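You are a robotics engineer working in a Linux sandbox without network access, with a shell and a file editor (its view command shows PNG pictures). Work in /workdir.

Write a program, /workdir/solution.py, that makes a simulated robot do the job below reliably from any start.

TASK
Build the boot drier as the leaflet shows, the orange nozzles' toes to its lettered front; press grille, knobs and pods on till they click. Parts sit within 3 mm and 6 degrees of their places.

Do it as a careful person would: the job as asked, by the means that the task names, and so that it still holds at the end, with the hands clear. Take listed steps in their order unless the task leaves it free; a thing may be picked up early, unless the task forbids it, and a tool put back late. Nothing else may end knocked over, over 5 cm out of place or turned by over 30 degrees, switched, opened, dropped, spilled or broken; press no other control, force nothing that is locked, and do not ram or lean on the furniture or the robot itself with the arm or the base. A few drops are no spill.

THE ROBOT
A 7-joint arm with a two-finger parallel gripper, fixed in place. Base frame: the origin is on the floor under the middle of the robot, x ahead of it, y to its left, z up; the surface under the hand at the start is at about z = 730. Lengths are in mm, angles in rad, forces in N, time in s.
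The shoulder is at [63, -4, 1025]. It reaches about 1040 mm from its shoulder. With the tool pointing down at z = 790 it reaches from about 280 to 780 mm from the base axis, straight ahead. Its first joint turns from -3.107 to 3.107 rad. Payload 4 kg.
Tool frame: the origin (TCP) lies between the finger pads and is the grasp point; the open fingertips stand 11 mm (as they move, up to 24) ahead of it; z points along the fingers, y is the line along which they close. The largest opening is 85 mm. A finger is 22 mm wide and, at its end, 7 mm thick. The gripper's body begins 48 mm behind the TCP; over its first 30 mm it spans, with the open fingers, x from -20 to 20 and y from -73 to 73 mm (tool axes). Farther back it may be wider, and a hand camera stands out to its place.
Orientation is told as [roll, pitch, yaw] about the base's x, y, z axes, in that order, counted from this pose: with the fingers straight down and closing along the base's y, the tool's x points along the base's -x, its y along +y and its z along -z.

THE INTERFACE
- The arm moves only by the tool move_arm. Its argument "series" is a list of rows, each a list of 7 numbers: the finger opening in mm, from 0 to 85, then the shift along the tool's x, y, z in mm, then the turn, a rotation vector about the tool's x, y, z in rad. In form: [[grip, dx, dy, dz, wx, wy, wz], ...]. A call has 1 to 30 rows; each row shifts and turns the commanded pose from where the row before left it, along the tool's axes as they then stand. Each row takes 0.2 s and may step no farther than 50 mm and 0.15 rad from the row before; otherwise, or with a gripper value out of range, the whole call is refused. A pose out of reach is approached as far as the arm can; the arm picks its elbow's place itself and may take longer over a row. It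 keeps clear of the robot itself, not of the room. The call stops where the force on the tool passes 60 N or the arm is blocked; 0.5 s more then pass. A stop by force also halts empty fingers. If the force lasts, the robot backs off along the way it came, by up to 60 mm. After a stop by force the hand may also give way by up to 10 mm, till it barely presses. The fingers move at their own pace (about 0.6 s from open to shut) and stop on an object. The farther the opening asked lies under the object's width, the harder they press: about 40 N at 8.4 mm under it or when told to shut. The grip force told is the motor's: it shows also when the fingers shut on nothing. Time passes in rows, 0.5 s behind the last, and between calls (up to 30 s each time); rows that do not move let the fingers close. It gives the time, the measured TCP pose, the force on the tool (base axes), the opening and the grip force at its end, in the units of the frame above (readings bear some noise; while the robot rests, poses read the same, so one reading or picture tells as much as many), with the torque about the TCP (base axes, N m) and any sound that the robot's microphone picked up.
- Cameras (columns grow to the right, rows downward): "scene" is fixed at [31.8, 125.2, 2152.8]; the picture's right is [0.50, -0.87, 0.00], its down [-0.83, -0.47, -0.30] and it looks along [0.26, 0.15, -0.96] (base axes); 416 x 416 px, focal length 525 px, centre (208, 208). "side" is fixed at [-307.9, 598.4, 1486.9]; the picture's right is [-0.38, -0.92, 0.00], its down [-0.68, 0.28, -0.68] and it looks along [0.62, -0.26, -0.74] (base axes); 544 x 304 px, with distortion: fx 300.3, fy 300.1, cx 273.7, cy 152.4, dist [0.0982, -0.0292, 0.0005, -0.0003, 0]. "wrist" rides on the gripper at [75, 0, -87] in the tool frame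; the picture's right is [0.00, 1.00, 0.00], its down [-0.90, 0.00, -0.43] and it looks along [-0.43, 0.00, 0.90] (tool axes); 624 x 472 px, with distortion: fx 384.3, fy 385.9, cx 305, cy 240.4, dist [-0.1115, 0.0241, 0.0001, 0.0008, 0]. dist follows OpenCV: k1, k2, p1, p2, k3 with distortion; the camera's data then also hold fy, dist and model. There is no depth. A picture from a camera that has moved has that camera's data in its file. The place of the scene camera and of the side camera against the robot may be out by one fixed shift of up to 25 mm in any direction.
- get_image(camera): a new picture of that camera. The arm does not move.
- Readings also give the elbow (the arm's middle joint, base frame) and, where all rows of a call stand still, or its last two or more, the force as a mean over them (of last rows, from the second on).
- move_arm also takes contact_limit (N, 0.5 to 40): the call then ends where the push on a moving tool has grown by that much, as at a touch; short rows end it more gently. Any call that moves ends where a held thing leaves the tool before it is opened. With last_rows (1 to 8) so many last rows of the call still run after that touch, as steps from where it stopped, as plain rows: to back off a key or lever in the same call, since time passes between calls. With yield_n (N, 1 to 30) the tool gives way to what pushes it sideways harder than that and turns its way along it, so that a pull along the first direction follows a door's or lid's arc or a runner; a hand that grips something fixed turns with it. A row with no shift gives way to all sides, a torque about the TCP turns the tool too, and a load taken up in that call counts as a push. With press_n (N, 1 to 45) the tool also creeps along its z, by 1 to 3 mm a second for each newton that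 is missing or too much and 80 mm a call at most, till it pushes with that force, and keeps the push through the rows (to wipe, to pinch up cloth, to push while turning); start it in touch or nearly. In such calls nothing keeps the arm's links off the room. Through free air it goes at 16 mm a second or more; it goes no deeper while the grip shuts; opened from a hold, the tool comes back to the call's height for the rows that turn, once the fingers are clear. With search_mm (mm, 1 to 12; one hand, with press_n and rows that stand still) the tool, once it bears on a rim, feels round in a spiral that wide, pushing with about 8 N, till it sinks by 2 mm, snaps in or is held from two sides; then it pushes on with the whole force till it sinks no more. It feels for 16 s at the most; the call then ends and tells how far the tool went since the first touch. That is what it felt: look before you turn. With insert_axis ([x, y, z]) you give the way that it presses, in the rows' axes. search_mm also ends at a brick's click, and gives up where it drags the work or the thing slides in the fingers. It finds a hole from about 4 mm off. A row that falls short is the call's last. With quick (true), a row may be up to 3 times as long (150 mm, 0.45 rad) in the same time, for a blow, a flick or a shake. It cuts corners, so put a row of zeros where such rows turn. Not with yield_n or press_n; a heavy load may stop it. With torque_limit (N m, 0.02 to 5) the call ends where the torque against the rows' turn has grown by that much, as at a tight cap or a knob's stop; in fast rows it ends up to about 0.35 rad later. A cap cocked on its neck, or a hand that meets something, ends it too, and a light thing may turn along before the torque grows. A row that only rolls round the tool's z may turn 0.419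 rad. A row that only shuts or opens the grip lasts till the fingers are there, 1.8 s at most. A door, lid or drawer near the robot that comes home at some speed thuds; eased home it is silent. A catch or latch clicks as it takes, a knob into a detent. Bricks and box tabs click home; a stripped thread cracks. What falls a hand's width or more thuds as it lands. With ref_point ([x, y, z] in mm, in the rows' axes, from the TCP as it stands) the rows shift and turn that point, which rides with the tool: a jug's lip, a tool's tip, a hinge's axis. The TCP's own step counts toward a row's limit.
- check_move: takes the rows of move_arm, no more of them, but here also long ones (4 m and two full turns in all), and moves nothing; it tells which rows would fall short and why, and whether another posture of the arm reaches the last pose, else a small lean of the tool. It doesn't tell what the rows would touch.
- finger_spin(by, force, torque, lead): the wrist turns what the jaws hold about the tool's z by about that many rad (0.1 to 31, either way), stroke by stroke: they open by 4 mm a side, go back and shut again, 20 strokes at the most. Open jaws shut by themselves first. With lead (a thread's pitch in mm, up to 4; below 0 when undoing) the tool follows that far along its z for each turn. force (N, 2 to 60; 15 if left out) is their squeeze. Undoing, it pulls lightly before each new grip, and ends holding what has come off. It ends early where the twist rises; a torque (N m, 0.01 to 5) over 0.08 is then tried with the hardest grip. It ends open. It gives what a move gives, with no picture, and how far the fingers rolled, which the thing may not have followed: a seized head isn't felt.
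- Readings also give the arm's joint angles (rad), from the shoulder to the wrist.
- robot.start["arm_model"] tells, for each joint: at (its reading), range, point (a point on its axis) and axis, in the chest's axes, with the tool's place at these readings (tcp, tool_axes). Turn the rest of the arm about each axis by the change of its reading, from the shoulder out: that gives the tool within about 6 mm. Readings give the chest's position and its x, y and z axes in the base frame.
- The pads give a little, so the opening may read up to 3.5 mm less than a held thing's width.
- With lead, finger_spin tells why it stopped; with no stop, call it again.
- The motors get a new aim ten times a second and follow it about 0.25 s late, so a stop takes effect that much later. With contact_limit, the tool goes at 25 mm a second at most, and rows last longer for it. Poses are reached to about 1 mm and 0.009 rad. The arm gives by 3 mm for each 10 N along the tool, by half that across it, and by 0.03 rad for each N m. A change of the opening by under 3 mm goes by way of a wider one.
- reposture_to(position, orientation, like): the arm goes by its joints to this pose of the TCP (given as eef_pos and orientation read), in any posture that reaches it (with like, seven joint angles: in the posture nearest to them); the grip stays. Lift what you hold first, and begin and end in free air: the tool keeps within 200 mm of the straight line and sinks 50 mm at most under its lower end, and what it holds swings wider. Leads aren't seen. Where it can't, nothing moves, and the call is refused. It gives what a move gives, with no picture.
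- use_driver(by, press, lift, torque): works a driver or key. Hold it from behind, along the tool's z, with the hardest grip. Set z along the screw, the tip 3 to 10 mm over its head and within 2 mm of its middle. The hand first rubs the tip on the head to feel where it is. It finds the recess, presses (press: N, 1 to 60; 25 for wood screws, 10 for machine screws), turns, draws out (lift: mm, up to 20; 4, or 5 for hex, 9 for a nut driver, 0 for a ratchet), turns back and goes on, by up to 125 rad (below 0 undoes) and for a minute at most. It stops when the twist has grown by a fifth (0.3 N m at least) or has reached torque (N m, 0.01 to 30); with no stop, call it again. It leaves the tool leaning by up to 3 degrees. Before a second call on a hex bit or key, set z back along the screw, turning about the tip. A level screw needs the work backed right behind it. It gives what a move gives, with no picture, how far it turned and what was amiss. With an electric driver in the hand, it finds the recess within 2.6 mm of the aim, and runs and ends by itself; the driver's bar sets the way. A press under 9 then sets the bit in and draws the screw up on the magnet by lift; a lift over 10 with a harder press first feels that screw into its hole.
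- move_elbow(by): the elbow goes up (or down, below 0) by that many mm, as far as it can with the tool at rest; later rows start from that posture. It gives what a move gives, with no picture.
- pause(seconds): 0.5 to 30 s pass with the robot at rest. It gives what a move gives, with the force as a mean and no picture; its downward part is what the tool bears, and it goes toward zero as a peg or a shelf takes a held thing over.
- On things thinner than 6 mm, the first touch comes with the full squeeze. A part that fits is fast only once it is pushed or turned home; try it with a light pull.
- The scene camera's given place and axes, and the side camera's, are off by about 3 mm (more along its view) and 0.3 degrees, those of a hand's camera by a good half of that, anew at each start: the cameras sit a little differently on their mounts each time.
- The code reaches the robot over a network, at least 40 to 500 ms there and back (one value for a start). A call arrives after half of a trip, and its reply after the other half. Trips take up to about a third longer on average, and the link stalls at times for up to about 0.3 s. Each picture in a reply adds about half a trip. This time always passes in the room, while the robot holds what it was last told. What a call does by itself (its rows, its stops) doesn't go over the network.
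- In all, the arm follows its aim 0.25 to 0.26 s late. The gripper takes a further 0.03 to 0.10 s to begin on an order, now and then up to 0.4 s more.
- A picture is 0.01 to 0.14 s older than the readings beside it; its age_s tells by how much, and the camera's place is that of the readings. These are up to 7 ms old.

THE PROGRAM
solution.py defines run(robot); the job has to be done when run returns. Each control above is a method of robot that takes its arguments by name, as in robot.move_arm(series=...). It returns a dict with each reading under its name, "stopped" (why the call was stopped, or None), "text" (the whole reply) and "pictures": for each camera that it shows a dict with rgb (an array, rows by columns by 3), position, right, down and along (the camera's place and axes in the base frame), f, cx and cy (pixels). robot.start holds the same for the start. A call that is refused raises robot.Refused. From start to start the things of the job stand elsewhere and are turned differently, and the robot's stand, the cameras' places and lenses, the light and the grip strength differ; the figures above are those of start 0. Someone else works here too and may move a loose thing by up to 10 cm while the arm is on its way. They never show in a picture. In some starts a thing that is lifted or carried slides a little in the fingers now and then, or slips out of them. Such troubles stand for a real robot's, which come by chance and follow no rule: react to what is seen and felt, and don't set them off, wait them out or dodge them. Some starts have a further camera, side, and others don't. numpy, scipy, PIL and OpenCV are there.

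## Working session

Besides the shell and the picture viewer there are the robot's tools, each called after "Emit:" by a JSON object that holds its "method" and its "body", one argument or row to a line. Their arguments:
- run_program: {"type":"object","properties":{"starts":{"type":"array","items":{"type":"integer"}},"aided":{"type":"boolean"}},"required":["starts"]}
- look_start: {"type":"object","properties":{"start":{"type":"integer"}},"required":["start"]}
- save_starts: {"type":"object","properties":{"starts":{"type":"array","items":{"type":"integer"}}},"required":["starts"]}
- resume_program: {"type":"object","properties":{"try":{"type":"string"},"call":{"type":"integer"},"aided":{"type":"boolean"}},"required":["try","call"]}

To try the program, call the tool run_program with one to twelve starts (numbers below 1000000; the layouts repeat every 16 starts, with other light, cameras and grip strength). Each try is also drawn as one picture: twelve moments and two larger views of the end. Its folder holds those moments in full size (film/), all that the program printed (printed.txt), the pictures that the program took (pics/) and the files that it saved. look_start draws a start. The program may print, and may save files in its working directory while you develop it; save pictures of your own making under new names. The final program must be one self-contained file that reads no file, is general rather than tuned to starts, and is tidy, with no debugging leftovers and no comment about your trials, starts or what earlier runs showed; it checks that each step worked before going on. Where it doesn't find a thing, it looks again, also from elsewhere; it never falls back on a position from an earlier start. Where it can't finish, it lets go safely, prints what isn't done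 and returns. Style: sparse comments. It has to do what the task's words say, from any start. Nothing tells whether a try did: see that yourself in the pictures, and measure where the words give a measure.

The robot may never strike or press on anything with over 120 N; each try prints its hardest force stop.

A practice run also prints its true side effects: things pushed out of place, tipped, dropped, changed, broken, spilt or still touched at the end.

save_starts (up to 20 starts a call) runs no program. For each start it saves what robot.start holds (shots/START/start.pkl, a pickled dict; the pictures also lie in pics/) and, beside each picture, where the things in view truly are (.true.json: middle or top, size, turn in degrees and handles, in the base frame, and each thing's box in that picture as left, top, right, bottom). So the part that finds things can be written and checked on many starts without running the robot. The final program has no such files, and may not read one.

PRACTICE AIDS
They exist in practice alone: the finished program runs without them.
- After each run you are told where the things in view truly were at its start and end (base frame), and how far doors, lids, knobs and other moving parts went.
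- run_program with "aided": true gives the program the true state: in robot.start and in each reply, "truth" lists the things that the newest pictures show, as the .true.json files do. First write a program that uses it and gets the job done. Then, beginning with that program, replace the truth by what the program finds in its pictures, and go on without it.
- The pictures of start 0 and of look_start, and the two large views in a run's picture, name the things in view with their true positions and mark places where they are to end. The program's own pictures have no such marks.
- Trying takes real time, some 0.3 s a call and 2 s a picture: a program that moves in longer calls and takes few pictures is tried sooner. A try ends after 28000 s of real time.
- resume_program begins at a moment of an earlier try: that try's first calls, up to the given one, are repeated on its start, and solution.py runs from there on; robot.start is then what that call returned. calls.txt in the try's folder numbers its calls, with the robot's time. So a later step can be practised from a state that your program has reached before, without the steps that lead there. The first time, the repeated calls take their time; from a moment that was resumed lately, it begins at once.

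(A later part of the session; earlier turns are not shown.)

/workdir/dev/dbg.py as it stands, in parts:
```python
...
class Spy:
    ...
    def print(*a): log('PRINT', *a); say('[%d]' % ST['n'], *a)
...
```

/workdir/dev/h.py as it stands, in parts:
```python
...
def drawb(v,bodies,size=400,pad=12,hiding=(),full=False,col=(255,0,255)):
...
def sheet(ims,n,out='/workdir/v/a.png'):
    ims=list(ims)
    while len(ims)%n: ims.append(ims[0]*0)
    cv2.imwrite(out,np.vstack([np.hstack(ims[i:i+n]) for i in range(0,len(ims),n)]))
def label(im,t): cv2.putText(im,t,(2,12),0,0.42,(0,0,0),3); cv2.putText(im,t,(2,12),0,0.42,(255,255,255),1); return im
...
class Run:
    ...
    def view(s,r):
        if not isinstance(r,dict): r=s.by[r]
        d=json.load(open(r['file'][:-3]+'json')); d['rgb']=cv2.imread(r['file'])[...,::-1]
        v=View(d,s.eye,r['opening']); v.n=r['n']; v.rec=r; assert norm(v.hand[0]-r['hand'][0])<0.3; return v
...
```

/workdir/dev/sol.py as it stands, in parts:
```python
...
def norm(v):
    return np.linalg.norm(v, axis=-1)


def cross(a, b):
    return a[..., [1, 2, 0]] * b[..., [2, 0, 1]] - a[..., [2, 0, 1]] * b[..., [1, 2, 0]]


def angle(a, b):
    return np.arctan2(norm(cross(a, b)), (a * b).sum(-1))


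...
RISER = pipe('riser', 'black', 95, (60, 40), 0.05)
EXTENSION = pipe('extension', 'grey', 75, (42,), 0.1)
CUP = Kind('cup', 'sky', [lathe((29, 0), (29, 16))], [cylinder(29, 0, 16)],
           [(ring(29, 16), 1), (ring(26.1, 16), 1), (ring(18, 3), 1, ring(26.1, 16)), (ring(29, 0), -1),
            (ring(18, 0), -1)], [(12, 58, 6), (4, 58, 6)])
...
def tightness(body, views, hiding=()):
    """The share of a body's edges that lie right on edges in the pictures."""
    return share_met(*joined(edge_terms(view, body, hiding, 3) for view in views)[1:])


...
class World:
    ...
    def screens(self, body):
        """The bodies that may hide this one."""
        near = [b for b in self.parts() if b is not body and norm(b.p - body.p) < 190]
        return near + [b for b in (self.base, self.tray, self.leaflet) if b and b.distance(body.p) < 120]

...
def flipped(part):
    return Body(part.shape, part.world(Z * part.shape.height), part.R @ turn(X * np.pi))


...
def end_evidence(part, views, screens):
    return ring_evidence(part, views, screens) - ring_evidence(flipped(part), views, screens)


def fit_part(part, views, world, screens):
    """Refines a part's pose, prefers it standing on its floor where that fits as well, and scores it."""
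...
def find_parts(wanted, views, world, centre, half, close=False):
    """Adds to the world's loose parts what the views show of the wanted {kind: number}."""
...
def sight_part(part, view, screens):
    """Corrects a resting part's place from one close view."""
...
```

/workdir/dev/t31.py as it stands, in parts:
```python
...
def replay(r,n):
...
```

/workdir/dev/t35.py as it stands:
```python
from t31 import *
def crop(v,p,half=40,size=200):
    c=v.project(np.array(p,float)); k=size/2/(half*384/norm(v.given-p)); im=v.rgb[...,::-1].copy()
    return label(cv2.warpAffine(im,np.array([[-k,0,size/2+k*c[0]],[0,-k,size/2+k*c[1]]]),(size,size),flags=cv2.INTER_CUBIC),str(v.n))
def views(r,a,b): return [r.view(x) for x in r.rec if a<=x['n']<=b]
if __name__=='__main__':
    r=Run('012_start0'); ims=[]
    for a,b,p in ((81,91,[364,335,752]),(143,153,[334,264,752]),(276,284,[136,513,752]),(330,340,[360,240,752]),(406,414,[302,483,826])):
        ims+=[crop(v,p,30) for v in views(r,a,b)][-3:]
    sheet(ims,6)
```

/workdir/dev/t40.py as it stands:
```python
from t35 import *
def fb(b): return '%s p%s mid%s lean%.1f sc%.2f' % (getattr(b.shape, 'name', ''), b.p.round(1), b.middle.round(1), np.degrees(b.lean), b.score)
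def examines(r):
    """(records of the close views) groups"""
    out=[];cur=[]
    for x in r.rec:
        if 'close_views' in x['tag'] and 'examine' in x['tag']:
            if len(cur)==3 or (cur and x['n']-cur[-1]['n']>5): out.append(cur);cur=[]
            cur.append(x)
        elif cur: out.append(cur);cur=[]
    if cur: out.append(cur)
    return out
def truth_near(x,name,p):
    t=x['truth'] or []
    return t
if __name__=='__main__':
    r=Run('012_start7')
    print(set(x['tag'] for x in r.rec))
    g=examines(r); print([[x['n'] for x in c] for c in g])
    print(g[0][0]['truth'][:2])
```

```bash
cd /workdir/dev; cat > t41.py <<'E'
from t40 import *
NAMES={'riser':'riser','extension':'exten','cup':'cup','cone':'cone','boot':'boot','filter':'filter','pod':'pod'}
def cases(runs):
    for name in runs:
        r=Run(name)
        for g in examines(r):
            V=[r.view(x) for x in g]; w,arm,pl,steps=replay(r,g[0]['n'])
            def off(b): return sum(angle(b.middle-v.given,v.given_axes[2]) for v in V)
            if not w.loose: continue
            part=min(w.loose,key=off)
            tr=[t for x in g for t in (x['truth'] or []) if norm(np.array(t['centre'])-part.middle)<25]
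            yield name,r,g,V,w,part,(tr[0] if tr else None)
if __name__=='__main__':
    for name,r,g,V,w,part,t in cases(sys.argv[1:]):
        w.loose.remove(part); t0=time.time()
        old=find_parts({part.shape:1},V,w,part.middle,70,close=True)
        if old: w.loose.remove(old[0])
        seeded=fit_part(part,V,w,w.screens(part))
        if not old or abs(old[0].score-seeded.score)>0.05 or norm(old[0].middle-seeded.middle)>1.5 or old[0].score<0.7:
            print(name,g[0]['n'],'prior',fb(part),'| truth',t and (t['centre'],t['tilt'])); print('     old ',old and fb(old[0])); print('     seed',fb(seeded))
E
(python t41.py 012_start0 012_start1 012_start10 > o1.txt &  python t41.py 012_start15 012_start5 012_start7 011_start13 011_start2 011_start3 > o2.txt; wait); cat o1.txt o2.txt
```

```text
012_start0 84 prior blue knob p[347.3 334.3 742.1] mid[347.3 334.3 751.1] lean0.0 sc0.00 | truth None
     old  blue knob p[364.  335.1 760.7] mid[365.1 334.9 751.8] lean173.2 sc0.77
     seed blue knob p[349.2 337.1 742.1] mid[349.2 337.1 751.1] lean0.0 sc0.09
012_start0 101 prior blue knob p[346.  335.1 760.7] mid[347.1 334.9 751.8] lean173.2 sc0.00 | truth None
     old  blue knob p[363.7 334.9 761.2] mid[364.7 334.9 752.3] lean173.9 sc0.67
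     seed blue knob p[348.3 333.9 742.1] mid[348.3 333.9 751.1] lean0.0 sc0.08
012_start0 147 prior blue knob p[333.3 263.6 762.6] mid[333.3 263.6 753.6] lean180.0 sc0.00 | truth None
     old  blue knob p[334.2 264.2 761. ] mid[333.6 265.  752.1] lean173.6 sc0.50
     seed blue knob p[333.6 265.1 760. ] mid[333.4 265.3 751. ] lean178.4 sc0.59
012_start0 203 prior blue knob p[ 69.4 504.3 747.1] mid[ 65.5 504.3 755.2] lean25.7 sc0.00 | truth None
     old  blue knob p[ 70.8 504.4 742. ] mid[ 70.8 504.4 751. ] lean0.0 sc0.97
     seed blue knob p[ 70.8 504.4 742. ] mid[ 70.8 504.4 751. ] lean0.0 sc0.91
012_start0 334 prior red knob p[359.9 239.  747.6] mid[361.9 235.6 755.7] lean25.6 sc0.00 | truth None
     old  red knob p[359.9 240.7 742. ] mid[359.9 240.7 751. ] lean0.0 sc1.00
     seed red knob p[360.2 239.9 742.1] mid[360.2 239.9 751.1] lean0.0 sc0.87
012_start0 408 prior filter p[301.9 483.2 816.6] mid[302.1 483.1 825.6] lean1.2 sc1.00 | truth ([303.0, 482.0, 826.0], 0)
     old  []
     seed filter p[302.9 483.2 816.4] mid[302.7 482.9 825.4] lean2.1 sc1.00
012_start0 448 prior filter p[301.7 483.3 816.4] mid[302.  483.2 825.4] lean1.9 sc1.00 | truth ([303.0, 482.0, 826.0], 0)
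     old  []
     seed filter p[302.8 483.3 816.4] mid[302.5 483.1 825.4] lean2.2 sc1.00
012_start0 488 prior filter p[301.6 483.1 816.4] mid[301.9 483.2 825.4] lean1.8 sc1.00 | truth ([303.0, 482.0, 826.0], 0)
     old  []
     seed filter p[302.5 483.  816.5] mid[302.8 483.2 825.5] lean2.4 sc1.00
012_start0 528 prior filter p[301.3 483.3 816.5] mid[301.9 483.1 825.5] lean3.8 sc1.00 | truth ([303.0, 482.0, 826.0], 0)
     old  []
     seed filter p[302.4 483.  816.6] mid[302.8 483.3 825.6] lean3.4 sc1.00
012_start0 568 prior filter p[301.8 483.6 816.4] mid[302.  483.2 825.3] lean2.9 sc1.00 | truth ([303.0, 482.0, 826.0], 0)
     old  []
     seed filter p[302.9 483.2 816.4] mid[302.6 483.1 825.4] lean2.0 sc1.00
012_start0 608 prior filter p[301.6 483.  816.1] mid[302.  483.1 825.1] lean2.5 sc0.99 | truth ([303.0, 482.0, 826.0], 0)
     old  []
     seed filter p[303.  483.2 816.5] mid[302.6 483.1 825.5] lean2.3 sc1.00
012_start0 648 prior filter p[301.7 483.1 816.3] mid[302.  483.1 825.3] lean1.9 sc1.00 | truth ([303.0, 482.0, 826.0], 0)
     old  []
     seed filter p[302.7 483.2 816.6] mid[302.4 483.  825.6] lean2.3 sc1.00
012_start0 688 prior filter p[301.6 483.4 816.6] mid[301.9 483.2 825.6] lean2.6 sc1.00 | truth ([303.0, 482.0, 826.0], 0)
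     old  []
     seed filter p[302.6 483.1 816.6] mid[302.7 483.2 825.6] lean1.0 sc0.99
012_start0 728 prior filter p[301.9 483.6 816.5] mid[302.1 483.2 825.5] lean2.6 sc1.00 | truth ([303.0, 482.0, 826.0], 0)
     old  []
     seed filter p[302.8 483.1 816.6] mid[302.5 482.9 825.6] lean2.2 sc1.00
012_start1 414 prior riser p[169.9 571.4 762.8] mid[130.8 598.3 760.1] lean93.2 sc0.90 | truth ([131.0, 599.0, 761.0], 92)
     old  riser p[175.  568.3 761.4] mid[135.7 594.9 760.4] lean91.2 sc0.58
     seed riser p[170.1 571.2 761.7] mid[131.  598.  760.1] lean92.0 sc0.84
012_start1 487 prior riser p[200.5 392.5 745.2] mid[207.5 388.5 792.1] lean9.8 sc0.00 | truth ([197.0, 395.0, 789.0], 0)
     old  riser p[197.8 394.5 742.1] mid[197.8 394.5 789.6] lean0.0 sc0.84
     seed riser p[206.6 390.9 742.3] mid[206.6 390.9 789.8] lean0.0 sc0.21
012_start1 873 prior cone p[ 83.  475.3 744.9] mid[ 91.2 475.1 785.1] lean11.5 sc0.00 | truth ([82.0, 476.0, 783.0], 0)
     old  cone p[ 82.5 475.4 742.3] mid[ 82.5 475.4 783.3] lean0.0 sc0.90
     seed cone p[ 81.5 475.6 741.9] mid[ 86.8 474.7 782.5] lean7.4 sc0.38
012_start10 394 prior riser p[367.5 354.4 745.3] mid[374.7 350.3 792.1] lean10.0 sc0.00 | truth ([366.0, 354.0, 789.0], 0)
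     old  riser p[367.6 354.5 742.2] mid[367.6 354.5 789.7] lean0.0 sc0.90
     seed riser p[371.8 351.6 742.2] mid[371.8 351.6 789.7] lean0.0 sc0.24
012_start10 475 prior riser p[368.1 357.  744.1] mid[372.1 350.  790.9] lean9.8 sc0.00 | truth ([367.0, 357.0, 789.0], 0)
     old  riser p[368.1 357.2 742.1] mid[368.1 357.2 789.6] lean0.0 sc0.90
     seed riser p[372.  352.9 742.2] mid[372.  352.9 789.7] lean0.0 sc0.22
012_start10 831 prior extension p[ 356.9 -264.4  745.8] mid[ 353.1 -271.4  782.4] lean12.3 sc0.00 | truth ([356.0, -264.0, 779.0], 0)
     old  extension p[ 357.  -264.4  741.9] mid[ 357.  -264.4  779.4] lean0.0 sc0.79
     seed extension p[ 355.9 -267.5  742.2] mid[ 355.9 -267.5  779.7] lean0.0 sc0.34
012_start15 224 prior pod p[378.1 352.9 743.1] mid[380.2 349.2 758.6] lean15.4 sc0.00 | truth None
     old  pod p[377.2 353.9 741.8] mid[377.2 353.9 757.8] lean0.0 sc0.73
     seed pod p[379.8 347.4 770.2] mid[378.  352.2 755. ] lean161.3 sc0.37
012_start15 417 prior riser p[368.1 349.2 745.3] mid[360.  349.4 792.1] lean9.7 sc0.00 | truth ([369.0, 350.0, 789.0], 0)
     old  riser p[369.2 348.4 742. ] mid[369.2 348.4 789.5] lean0.0 sc0.92
     seed riser p[362.  349.  741.9] mid[362.  349.  789.4] lean0.0 sc0.16
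012_start5 488 prior cup p[517.3 -94.  822. ] mid[516.1 -93.  829.8] lean11.0 sc0.89 | truth ([515.0, -93.0, 830.0], 3)
     old  cup p[511.  -88.6 826.6] mid[517.6 -93.1 826.6] lean90.1 sc0.46
     seed cup p[516.6 -93.5 821.4] mid[516.2 -93.2 829.4] lean3.2 sc0.98
012_start5 544 prior cup p[ 310.3 -234.9  762.9] mid[ 306.3 -241.8  762.9] lean89.8 sc0.00 | truth ([304.0, -242.0, 750.0], 0)
     old  cup p[ 305.7 -242.4  742.3] mid[ 305.7 -242.4  750.3] lean0.0 sc1.00
     seed cup p[ 309.6 -235.   763.7] mid[ 305.5 -241.9  763.9] lean88.7 sc0.23
012_start7 175 prior blue knob p[450.9 240.2 743.9] mid[452.3 241.1 752.7] lean10.3 sc0.78 | truth None
     old  blue knob p[452.5 242.6 761.1] mid[453.  241.8 752.1] lean173.9 sc0.65
     seed blue knob p[453.9 242.7 761.2] mid[453.2 241.9 752.3] lean173.0 sc0.64
012_start7 233 prior blue knob p[450.7 243.4 747.8] mid[454.1 241.5 755.9] lean25.8 sc0.00 | truth None
     old  blue knob p[449.4 244.9 742.2] mid[449.4 244.9 751.2] lean0.0 sc0.87
     seed blue knob p[449.9 244.5 742.2] mid[449.9 244.5 751.2] lean0.0 sc0.76
012_start7 367 prior filter p[167.2 552.3 749.1] mid[171.6 552.3 757. ] lean28.7 sc0.00 | truth ([166.0, 552.0, 751.0], 180)
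     old  filter p[165.3 552.1 742.2] mid[165.3 552.1 751.2] lean0.0 sc1.00
     seed filter p[163.5 552.9 746.1] mid[168.3 552.3 753.8] lean31.9 sc0.60
012_start7 495 prior grille p[536.7 149.3 752.9] mid[532.2 148.8 762.9] lean24.4 sc1.00 | truth None
     old  grille p[536.7 149.2 753.6] mid[531.6 148.4 763.3] lean27.6 sc0.91
     seed grille p[536.3 149.3 752.8] mid[531.9 148.6 762.9] lean23.7 sc0.98
012_start7 621 prior riser p[824.9 154.7 730.3] mid[824.9 154.7 777.8] lean0.0 sc0.65 | truth ([826.0, 154.0, 777.0], 0)
     old  riser p[824.7 154.  730.1] mid[824.7 154.  777.6] lean0.0 sc0.66
     seed riser p[824.7 154.  730.1] mid[824.7 154.  777.6] lean0.0 sc0.66
012_start7 652 prior riser p[366.8 638.  762.8] mid[321.8 652.9 759.9] lean93.5 sc0.90 | truth ([323.0, 653.0, 761.0], 92)
     old  riser p[370.3 636.8 763.4] mid[325.1 651.4 760.7] lean93.3 sc0.62
     seed riser p[366.4 638.6 762.3] mid[321.2 652.9 760.1] lean92.7 sc0.89
012_start7 696 prior riser p[367.2 638.7 761.5] mid[321.9 653.  759.8] lean92.0 sc0.89 | truth ([323.0, 653.0, 761.0], 92)
     old  riser p[370.4 636.7 763.1] mid[325.3 651.5 760.3] lean93.3 sc0.62
     seed riser p[366.4 638.5 762.2] mid[321.2 653.  759.9] lean92.8 sc0.90
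012_start7 740 prior riser p[367.1 638.4 762.2] mid[321.9 653.  759.8] lean92.8 sc0.92 | truth ([323.0, 653.0, 761.0], 92)
     old  riser p[370.2 636.7 762.9] mid[325.1 651.3 760.3] lean93.1 sc0.62
     seed riser p[366.5 638.3 761.9] mid[321.3 652.7 759.6] lean92.8 sc0.88
012_start7 769 prior riser p[162.5 466.8 745.7] mid[170.6 467.  792.5] lean9.7 sc0.00 | truth ([163.0, 467.0, 789.0], 0)
     old  riser p[161.9 467.5 742.2] mid[161.9 467.5 789.7] lean0.0 sc0.84
     seed riser p[167.7 466.9 742.3] mid[167.7 466.9 789.8] lean0.0 sc0.24
012_start7 821 prior riser p[714.3 281.6 760. ] mid[669.5 265.7 759.2] lean90.9 sc0.97 | truth ([670.0, 266.0, 760.0], 92)
     old  riser p[716.7 282.2 761.1] mid[672.  266.4 760.2] lean91.1 sc0.59
     seed riser p[714.  281.2 761.3] mid[669.2 265.5 759.8] lean91.8 sc0.93
012_start7 850 prior riser p[163.5 471.4 745.4] mid[170.8 467.4 792.1] lean10.1 sc0.00 | truth ([164.0, 472.0, 789.0], 0)
     old  riser p[163.3 471.8 742.2] mid[163.3 471.8 789.7] lean0.0 sc0.85
     seed riser p[171.1 469.2 742.3] mid[171.1 469.2 789.8] lean0.0 sc0.18
012_start7 1119 prior extension p[517.8 124.1 746.4] mid[510.8 128.  783. ] lean12.3 sc0.00 | truth ([521.0, 124.0, 779.0], 0)
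     old  extension p[519.6 123.9 741.9] mid[519.6 123.9 779.4] lean0.0 sc0.87
     seed extension p[512.  128.3 742.3] mid[512.  128.3 779.8] lean0.0 sc0.21
011_start13 34 prior blue knob p[339.6 113.8 743.3] mid[346.8 119.2 742.9] lean92.6 sc0.59 | truth None
     old  blue knob p[353.9 124.6 742.7] mid[346.8 119.1 743.2] lean86.9 sc0.83
     seed blue knob p[354.3 125.1 743. ] mid[347.2 119.5 743. ] lean90.3 sc0.75
011_start3 78 prior blue knob p[ 456.8 -198.8  758.2] mid[ 465.3 -201.2  756.6] lean100.2 sc0.79 | truth None
     old  blue knob p[ 475.7 -204.   755.7] mid[ 467.1 -201.6  755.6] lean90.8 sc0.87
     seed blue knob p[ 476.4 -204.6  756.4] mid[ 467.9 -201.8  755.7] lean94.2 sc0.71
011_start3 119 prior blue knob p[ 456.7 -198.9  758.1] mid[ 465.3 -201.4  756.7] lean99.3 sc0.80 | truth None
     old  blue knob p[ 475.6 -204.   755.9] mid[ 466.9 -201.6  755.8] lean90.8 sc0.83
     seed blue knob p[ 476.1 -204.3  756.5] mid[ 467.5 -201.6  755.8] lean94.2 sc0.69
011_start3 160 prior blue knob p[ 456.8 -198.9  758.2] mid[ 465.3 -201.4  756.6] lean99.9 sc0.81 | truth None
     old  blue knob p[ 475.6 -204.   755.7] mid[ 467.  -201.6  755.6] lean90.7 sc0.84
     seed blue knob p[ 476.2 -204.7  756.4] mid[ 467.7 -201.8  755.8] lean93.7 sc0.70
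011_start3 201 prior blue knob p[ 456.7 -198.7  758.4] mid[ 465.2 -201.1  756.8] lean100.5 sc0.80 | truth None
     old  blue knob p[ 475.7 -204.4  755.7] mid[ 467.1 -201.6  755.6] lean90.6 sc0.81
     seed blue knob p[ 475.4 -204.   756.9] mid[ 466.8 -201.5  757.2] lean88.2 sc0.69
011_start3 242 prior blue knob p[ 456.9 -198.7  757.8] mid[ 465.4 -201.2  756.3] lean99.2 sc0.78 | truth None
     old  blue knob p[ 475.6 -204.2  756.1] mid[ 466.9 -201.8  756. ] lean90.6 sc0.79
     seed blue knob p[ 476.  -204.6  756.7] mid[ 467.4 -202.   756.3] lean92.7 sc0.72
011_start3 283 prior blue knob p[ 456.8 -198.8  758.3] mid[ 465.3 -201.2  756.8] lean99.8 sc0.81 | truth None
     old  blue knob p[ 475.6 -204.   755.7] mid[ 466.9 -201.6  755.6] lean90.7 sc0.83
     seed blue knob p[ 475.1 -203.9  757. ] mid[ 466.5 -201.5  757.4] lean87.5 sc0.71
011_start3 365 prior blue knob p[ 456.7 -198.5  758. ] mid[ 465.2 -201.2  756.3] lean100.5 sc0.80 | truth None
     old  blue knob p[ 475.7 -204.2  755.8] mid[ 467.  -201.8  755.7] lean90.7 sc0.81
     seed blue knob p[ 476.2 -204.7  756.3] mid[ 467.7 -201.8  755.7] lean93.5 sc0.68
011_start3 406 prior blue knob p[ 456.8 -198.6  758.4] mid[ 465.3 -201.1  756.8] lean100.0 sc0.80 | truth None
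     old  blue knob p[ 475.5 -204.   755.8] mid[ 466.9 -201.6  755.6] lean90.8 sc0.86
     seed blue knob p[ 476.1 -204.4  756.5] mid[ 467.6 -201.6  755.9] lean94.0 sc0.71
```

```bash
cd /workdir/dev; cat > t42.py <<'E'
from t41 import *
ims=[]
for name,ns in (('012_start0',(84,147,203)),('012_start7',(175,233))):
  for name,r,g,V,w,part,t in cases([name]):
    if g[0]['n'] in ns:
        w.loose.remove(part)
        old=find_parts({part.shape:1},V,w,part.middle,70,close=True)[0]
        for v in V: ims+=[label(drawb(v,[old],260),'%d %.0f'%(v.n,np.degrees(old.lean))), crop(v,old.middle,22,260)]
sheet(ims,6)
E
python t42.py
```

```text
(no output)
```

View /workdir/v/a.png

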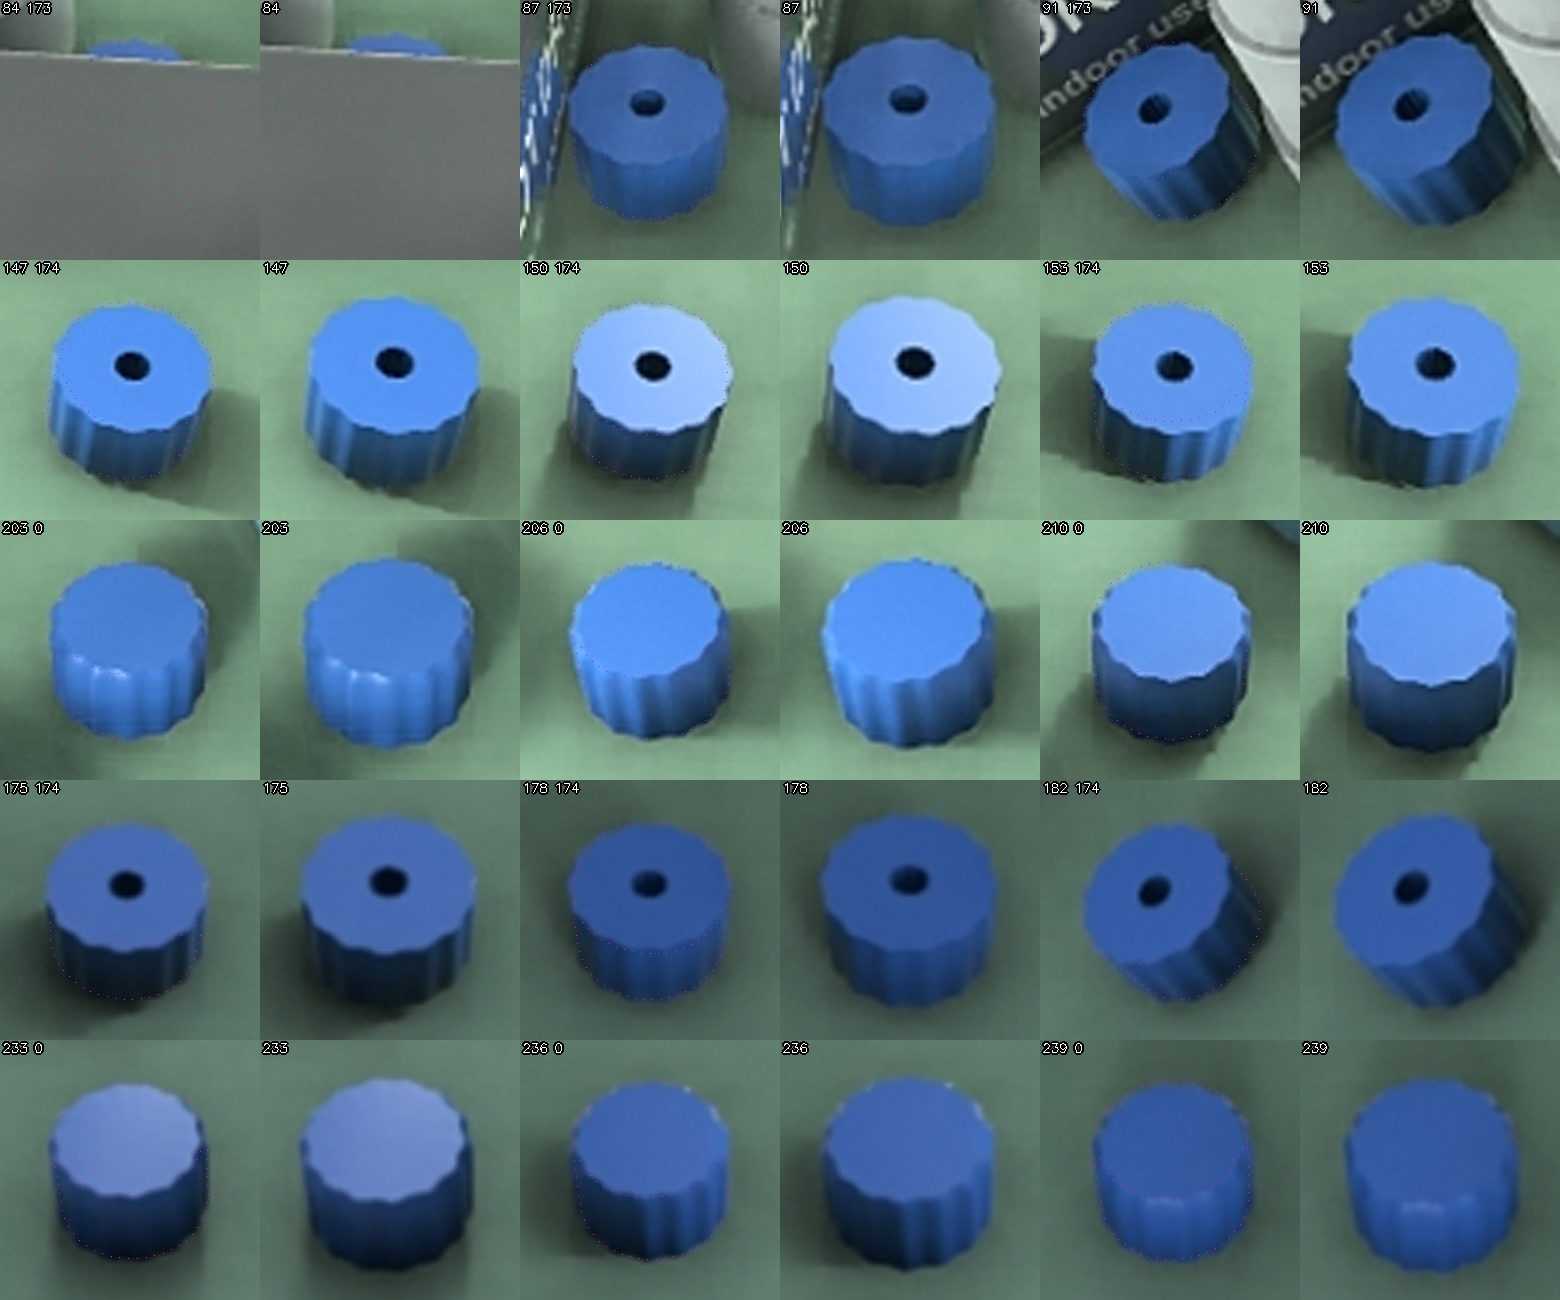

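```bash
cd /workdir/dev; cat > t43.py <<'E'
from t40 import *
import collections
for name in ['012_start0','012_start1','012_start10','012_start15','012_start5','012_start7','011_start13','011_start2','011_start3']:
    r=Run(name); seen=collections.OrderedDict()
    for x in r.rec:
        for t in x['truth'] or []:
            if t['tilt']>120 and 'filter' not in t['name']: seen.setdefault((t['name'],tuple(t['centre']),t['tilt']),[]).append(x['n'])
    print(name,[(k,v[0],v[-1]) for k,v in seen.items()][:6])
    # end evidence in sight views
    out=[]
    for i,x in enumerate(r.rec):
        if x['tag'].endswith('attempt/pick') and x['opening']>x.get('w',0) and (i==0 or not (r.rec[i-1]['tag'].endswith('attempt/pick') and x['n']-r.rec[i-1]['n']<9)):
            v=r.view(x); w,arm,pl,steps=replay(r,x['n']); p,R=v.hand
            if not w.loose: continue
            part=min(w.loose,key=lambda b:norm(cross(b.middle-p,R[:,2])))
            s=sight_part(part,v,w.screens(part))
            if part.shape.rings: out.append('%d %s l%.0f ev%.2f'%(x['n'],part.shape.name,np.degrees(part.lean),end_evidence(s,[v],w.screens(part))))
            elif part.shape is CUP: out.append('%d cup l%.0f t%.2f/%.2f'%(x['n'],np.degrees(part.lean),tightness(s,[v],w.screens(part)),tightness(flipped(s),[v],w.screens(part))))
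    print('   ',' | '.join(out))
E
python t43.py
```

```text
012_start0 []
    34 blue knob l0 ev0.35 | 129 blue knob l174 ev0.38 | 156 blue knob l174 ev0.00 | 185 blue knob l91 ev0.00 | 213 blue knob l0 ev0.30 | 235 red knob l0 ev0.35 | 287 red knob l174 ev0.28 | 315 red knob l87 ev0.00 | 343 red knob l0 ev0.33
012_start1 []
    43 blue knob l0 ev0.27 | 65 red knob l0 ev0.38 | 117 red knob l2 ev0.54 | 183 pod l0 ev0.44 | 211 pod l0 ev0.42 | 254 pod l0 ev0.53 | 277 grille l0 ev0.37 | 519 cup l0 t0.89/0.68 | 556 cup l0 t0.85/0.64 | 583 cup l0 t0.89/0.65 | 610 cup l0 t0.83/0.61
012_start10 []
    34 blue knob l0 ev0.39 | 56 red knob l0 ev0.39 | 100 pod l0 ev0.44 | 122 pod l0 ev0.44 | 175 pod l0 ev0.43 | 198 grille l0 ev0.40 | 239 grille l0 ev0.40 | 515 cup l0 t0.86/0.68 | 558 cup l0 t0.93/0.72 | 594 cup l0 t0.86/0.69 | 620 cup l0 t0.88/0.66 | 647 cup l0 t0.83/0.62
012_start15 []
    34 blue knob l0 ev0.41 | 56 red knob l0 ev0.40 | 99 red knob l0 ev0.61 | 143 pod l0 ev0.46 | 176 pod l90 ev0.00 | 205 pod l87 ev0.18 | 233 pod l0 ev0.46 | 264 grille l0 ev0.46 | 492 cup l0 t0.85/0.64 | 527 cup l0 t0.83/0.60 | 579 cup l2 t0.46/0.53 | 610 cup l0 t0.86/0.61 | 653 cup l0 t0.86/0.61 | 691 cup l0 t0.88/0.65
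012_start5 []
    34 blue knob l0 ev0.26 | 56 red knob l0 ev0.21 | 99 red knob l0 ev0.39 | 143 pod l0 ev0.43 | 165 pod l0 ev0.39 | 198 grille l24 ev0.23 | 250 grille l0 ev0.40 | 291 grille l0 ev0.39 | 407 cup l0 t0.86/0.63 | 445 cup l0 t0.85/0.62 | 498 cup l90 t0.46/0.48 | 516 cup l0 t0.86/0.62 | 553 cup l0 t0.87/0.64 | 607 cup l29 t0.90/0.71 | 642 cup l0 t0.84/0.68 | 685 cup l0 t0.86/0.67
012_start7 []
    34 blue knob l0 ev0.39 | 77 blue knob l0 ev-0.29 | 186 blue knob l174 ev0.11 | 214 blue knob l90 ev0.00 | 242 blue knob l0 ev0.35 | 264 red knob l0 ev0.40 | 398 pod l0 ev0.44 | 420 pod l0 ev0.44 | 452 grille l0 ev0.41 | 505 grille l28 ev0.25 | 881 cup l0 t0.87/0.64 | 908 cup l0 t0.86/0.60 | 960 cup l25 t0.84/0.62 | 987 cup l0 t0.87/0.65 | 1013 cup l0 t0.85/0.60
011_start13 []
    45 blue knob l87 ev0.00 | 75 blue knob l87 ev0.26 | 102 blue knob l0 ev0.40 | 134 red knob l1 ev0.40 | 178 pod l0 ev0.44 | 200 pod l0 ev0.45 | 232 grille l0 ev0.41 | 344 cup l0 t0.86/0.62 | 375 cup l0 t0.85/0.60 | 402 cup l0 t0.86/0.64 | 428 cup l0 t0.85/0.59
011_start2 []
    43 blue knob l0 ev0.38 | 65 red knob l0 ev0.35 | 109 pod l0 ev0.45 | 136 pod l0 ev0.44 | 158 grille l0 ev0.39 | 279 cup l0 t0.85/0.64 | 315 cup l0 t0.69/0.38 | 342 cup l0 t0.73/0.42 | 369 cup l0 t0.75/0.47
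011_start3 []
    34 blue knob l0 ev0.31
```

```bash
cd /workdir/dev; awk '$1>=530 && $1<=606' ../runs/012_start15/log.txt | grep -v " base 1 views\|   \. " | cut -c1-220; cat > t44.py <<'E'
from t40 import *
r=Run('012_start15')
for n in (567,579,586,603):
    x=min(r.rec,key=lambda x:abs(x['n']-n)); print(x['n'],[(t['centre'],t['tilt'],t['foot_top_z']) for t in x['truth'] if 'cup' in t['name']])
sheet([r.view(x).rgb[::-1,::-1,::-1] for x in r.rec if 570<=x['n']<=603][:6],3)
E
python t44.py
```

```text
534 892s  hold [ 0.74 -0.05 25.23] vs plan [-0.82 -0.05  0.02] vs seen [-0.62  0.08  0.08] rot [ 0.2  0.3 -0. ] sc0.82
536 901s  DEV DROP row 24 of 28 [546.  26. 932.]
536 901s PRINT rear right cup: dev drop
537 902s  SURVEY
567 943s  base 10 views as is d [0. 0. 0.] yaw 0.00 sc0.58
567 943s  base 10 views fit d [0. 0. 0.] yaw 0.07 sc0.59
567 943s  onpost rear left cup 10 views d [0.6 0.1 1.1] lean0.5 misfit0.42 sc0.97
567 943s  onpost rear right riser 10 views d [-0.5 -0.1  0.3] lean0.4 misfit0.26 sc0.53
567 943s  onpost front left riser 10 views d [ 0.2 -0.1  0.6] lean0.4 misfit0.21 sc0.82
567 943s  onpost front right riser 10 views d [0.  0.4 0.4] lean0.3 misfit0.21 sc0.86
567 943s  onpost rear right cup 10 views d [-0.4  3.3 39.7] lean3.4 misfit13.28 sc0.68
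567 943s  INSPECT rear right cup
576 961s  onpost rear right cup 3 views d [-0.1  0.9 40. ] lean2.4 misfit13.34 sc0.49
576 961s  onpost front left cup 10 views d [-0.4 -1.2 71.7] lean0.6 misfit23.90 sc0.00
576 961s  onpost front right cup 10 views d [-0.  -1.6 -3. ] lean2.6 misfit1.15 sc0.00
576 961s stock 9 of 9 ['cup p[547.8  25.4 862.9] lean2.4 yaw-180.0 sc0.49']
576 961s == rear right cup
576 961s  plan cup p[547.8  25.4 862.9] lean2.4 yaw-180.0 sc0.49 tilt2 beta0 op 76 roll4.4 
579 969s  sight d [ 1.1  0.6 -0. ] sc0.76
586 978s  hold [-1.78  0.1  25.29] vs plan [-1.78  0.1  -0.03] vs seen [-1.12  0.06  0.1 ] rot [ 0.1  0.1 -0.2] sc0.51
590 984s  track d [-0.  0.  0.] rot [-0. -0. -0.] sc0.51
598 993s  low [-0.4  0.8 75.9] [ 0.  -0.7 73.3] [ 0.3  0.6 70.8] [ 0.6  0.3 57.7] [ 0.6  0.5 56.1] [-0.4 -0.8 53.1] [-0.3  0.4 50.8] [ 0.4 -0.1 39.5]! lean0.2
600 994s  track d [ 0. -0.  0.] rot [ 0.  0. -0.] sc0.57
603 1015s  low [-0.9  0.9  1. ]! lean0.2
603 1015s  home True [-0.9  0.9  1. ] 
567 [([549.0, 165.0, 831.0], 0, [823.0, 839.0]), ([300.0, 475.0, 750.0], 0, [742.0, 758.0]), ([548.0, 29.0, 874.0], 22, [853.0, 896.0]), ([328.0, -300.0, 750.0], 0, [742.0, 758.0])]
579 [([549.0, 165.0, 831.0], 0, [823.0, 839.0]), ([300.0, 475.0, 750.0], 0, [742.0, 758.0]), ([548.0, 29.0, 874.0], 22, [853.0, 896.0]), ([328.0, -300.0, 750.0], 0, [742.0, 758.0])]
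586 [([549.0, 165.0, 831.0], 0, [823.0, 839.0]), ([300.0, 475.0, 750.0], 0, [742.0, 758.0]), ([549.0, 28.0, 874.0], 22, [853.0, 896.0]), ([328.0, -300.0, 750.0], 0, [742.0, 758.0])]
600 [([549.0, 165.0, 831.0], 0, [823.0, 839.0]), ([300.0, 475.0, 750.0], 0, [742.0, 758.0]), ([547.0, 27.0, 874.0], 20, [854.0, 894.0]), ([328.0, -300.0, 750.0], 0, [742.0, 758.0])]
```

View /workdir/v/a.png

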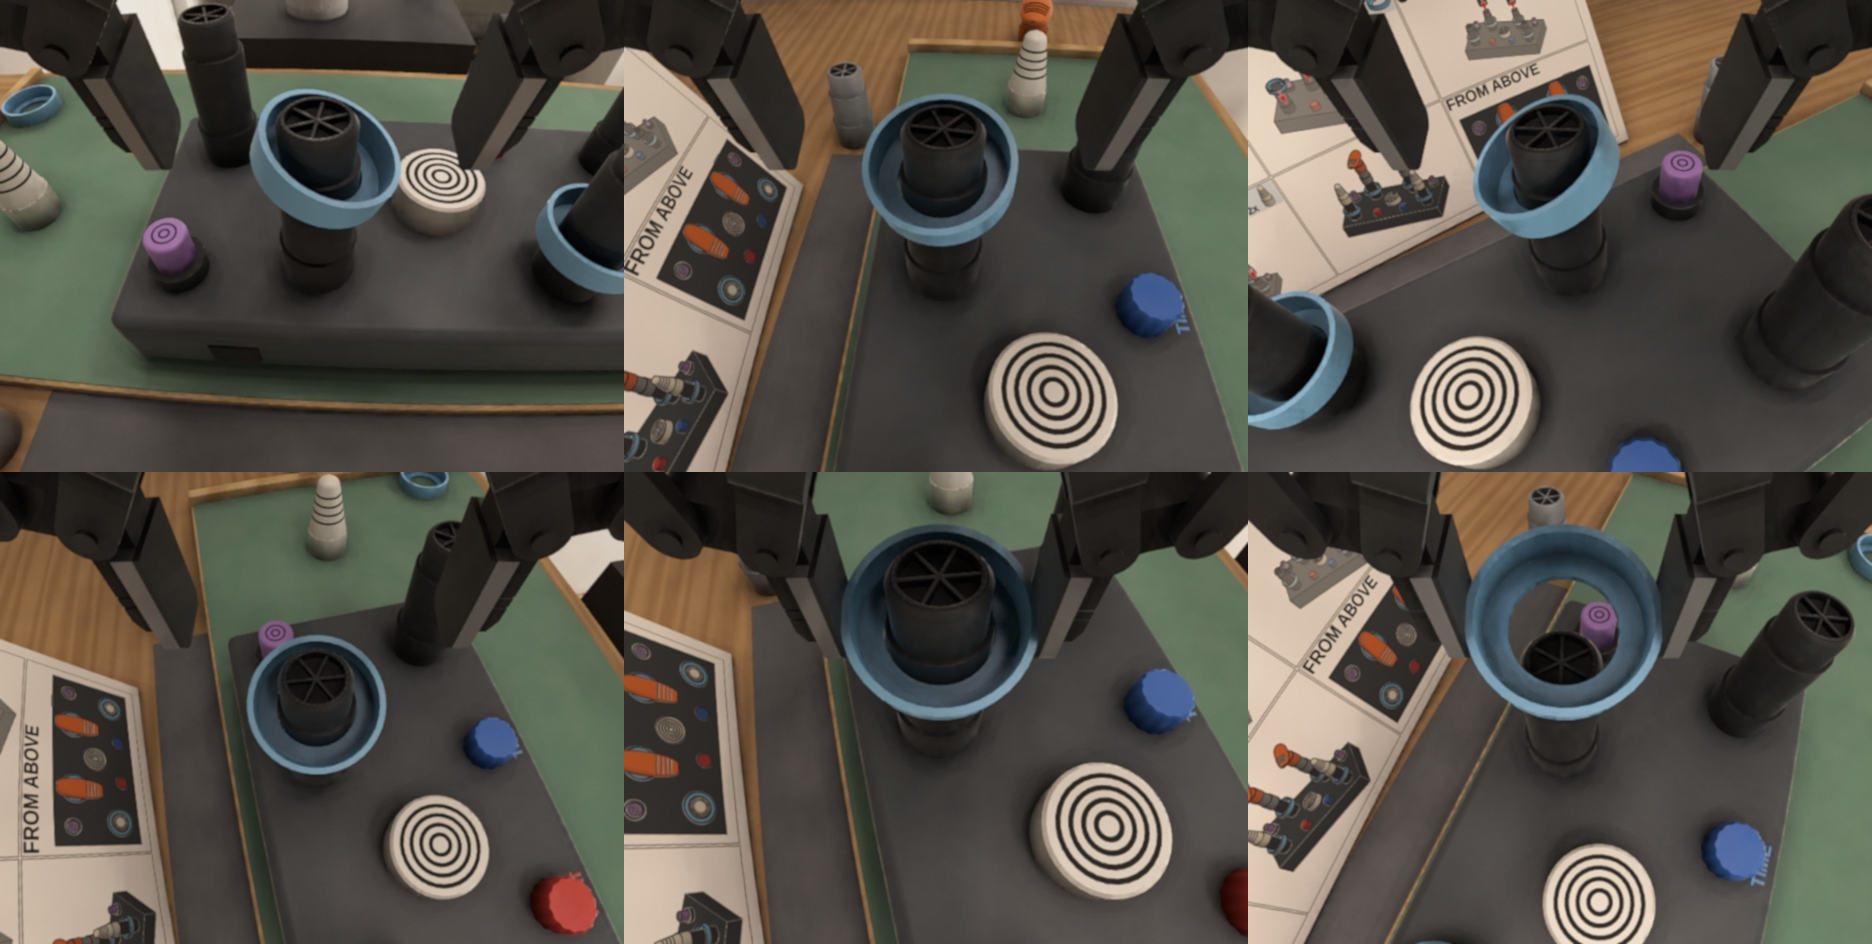

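```bash
cd /workdir/dev; awk '$1>=730 && $1<=1010' ../runs/012_start10/log.txt | grep -v " base 1 views\|   \. \|track d\|onpost" | cut -c1-220 | head -40; cat > t44.py <<'E'
from t40 import *
r=Run('012_start10')
V=[r.view(x) for x in r.rec if 871<=x['n']<=905]
print([v.n for v in V],[(t['centre'],t['tilt'],t['yaw']) for t in V[5].rec['truth'] if 'cone' in t['name'] or 'glove' in t['name']])
ims=[crop(v,[529,184,838],110,300) for v in V[:10]]
r=Run('012_start15')
V=[r.view(x) for x in r.rec if 800<=x['n']<=829]
ims+=[crop(v,[628,-22,749],110,300) for v in V[:10]]
sheet(ims,5)
E
python t44.py
```

```text
732 1262s  low [ 0.5  0.7 27.4] [ 1.  -0.7 24.4] [ 0.3 -1.7 22.2] [ 1.   0.1 -0. ]! lean0.1
732 1262s  home True [ 1.   0.1 -0. ] 
736 1266s  placed vs held [-0.27 -0.33  0.05] vs seat [ 0.76 -0.25 -0.  ] sc0.82 
736 1266s == right extension
739 1272s PRINT right extension: there is no clear way
740 1274s  SURVEY
770 1315s stock 5 of 5 ['extension p[ 477.5 -398.9  752.2] lean95.4 yaw-6.4 sc1.00']
770 1315s == right extension
779 1339s  examine extension p[ 477.5 -398.9  752.2] lean95.4 yaw-6.4 sc1.00 -> extension p[ 477.5 -399.2  751.5] lean95.0 yaw-6.9 sc0.96
779 1339s  plan extension p[ 477.5 -399.2  751.5] lean95.0 yaw-6.9 sc0.96 tilt3 beta98 op 52.6 roll5.4 VIA extension p[ 335.3 -303.3  764.9] lean95.7 yaw-120.0 sc0.00
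782 1347s  sight d [-0.  -0.1 -0. ] sc1.00
789 1358s  hold [40.79 -0.17  7.31] vs plan [-0.85 -0.17  1.53] vs seen [-0.74  0.01  0.09] rot [ 0.3 -0.2 -0.3] sc0.80
790 1360s  PUT DOWN extension p[ 335.3 -303.3  764.9] lean95.7 yaw-120.0 sc0.00
796 1374s  low [-0.  -2.1  7.1] [-0.4 -1.3 -1.2]! lean0.3
798 1377s == right extension
808 1405s  examine extension p[ 334.9 -304.6  763.7] lean95.7 yaw-118.2 sc0.00 -> extension p[ 332.8 -304.6  763.3] lean94.8 yaw149.1 sc0.98
808 1405s  plan extension p[ 332.8 -304.6  763.3] lean94.8 yaw149.1 sc0.98 tilt27 beta68 op 52.6 roll0.6 VIA extension p[ 358.  -264.   746.4] lean12.4 yaw-120.0 sc0.00
811 1413s  sight d [ 0.3  0.2 -0. ] sc0.99
818 1424s  hold [39.05 -0.05 27.74] vs plan [ 0.25 -0.05  0.41] vs seen [-0.3  -0.4   0.59] rot [ 0.4 -1.  -0.1] sc0.93
819 1426s  PUT DOWN extension p[ 358.  -264.   746.4] lean12.4 yaw-120.0 sc0.00
825 1440s  low [ 0.8 -0.   7.3] [-1.1 -0.3 -0.6]! lean0.2
827 1443s == right extension
837 1465s  examine extension p[ 356.9 -264.4  745.8] lean12.3 yaw-119.8 sc0.00 -> extension p[ 357.  -264.4  741.9] lean0.0 yaw0.0 sc0.79
837 1465s  plan extension p[ 357.  -264.4  741.9] lean0.0 yaw0.0 sc0.79 tilt0 beta0 op 52.6 roll3.6 
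840 1471s  sight d [-0.2  0.  -0. ] sc0.81
847 1480s  hold [-1.69 -0.21 52.39] vs plan [-1.69 -0.21 -0.87] vs seen [-0.12  0.25  0.  ] rot [ 0.3 -0.   0. ] sc0.80
855 1495s  low [-1.2 -0.5 24.7] [-0.4  1.1 24.8] [ 0.2 -0.1 20.8] [ 1.3  0.8 -0.2]! lean0.1
855 1495s  home True [ 1.3  0.8 -0.2] 
859 1500s  placed vs held [-0.34  0.45  0.22] vs seat [ 0.99  1.24 -0.  ] sc0.85 
859 1500s == left cone
859 1500s  plan cone p[ 525.3 -215.   742.2] lean0.0 yaw0.0 sc0.86 tilt0 beta0 op 57 roll4.9 
862 1505s  sight d [ 0.1  0.  -0. ] sc0.83
869 1515s  hold [-0.68  0.03 37.6 ] vs plan [-0.68  0.03  0.87] vs seen [-0.36  0.28  0.  ] rot [ 0.   0.3 -0. ] sc0.82
871 1524s  DEV DROP row 23 of 30 [ 508.  226. 1012.]
871 1524s PRINT left cone: dev drop
872 1525s  SURVEY
902 1567s  COMB
966 1667s stock 3 of 4 []
966 1667s == left cone
966 1667s  plan cone p[524.8 405.6 742.2] lean0.0 yaw0.0 sc0.81 tilt0 beta0 op 57 roll3.5 
[875, 878, 881, 884, 887, 890, 893, 896, 899, 902, 905] [([524.0, 406.0, 783.0], 0, -90.0), ([529.0, 184.0, 838.0], 0, 142.0)]
```

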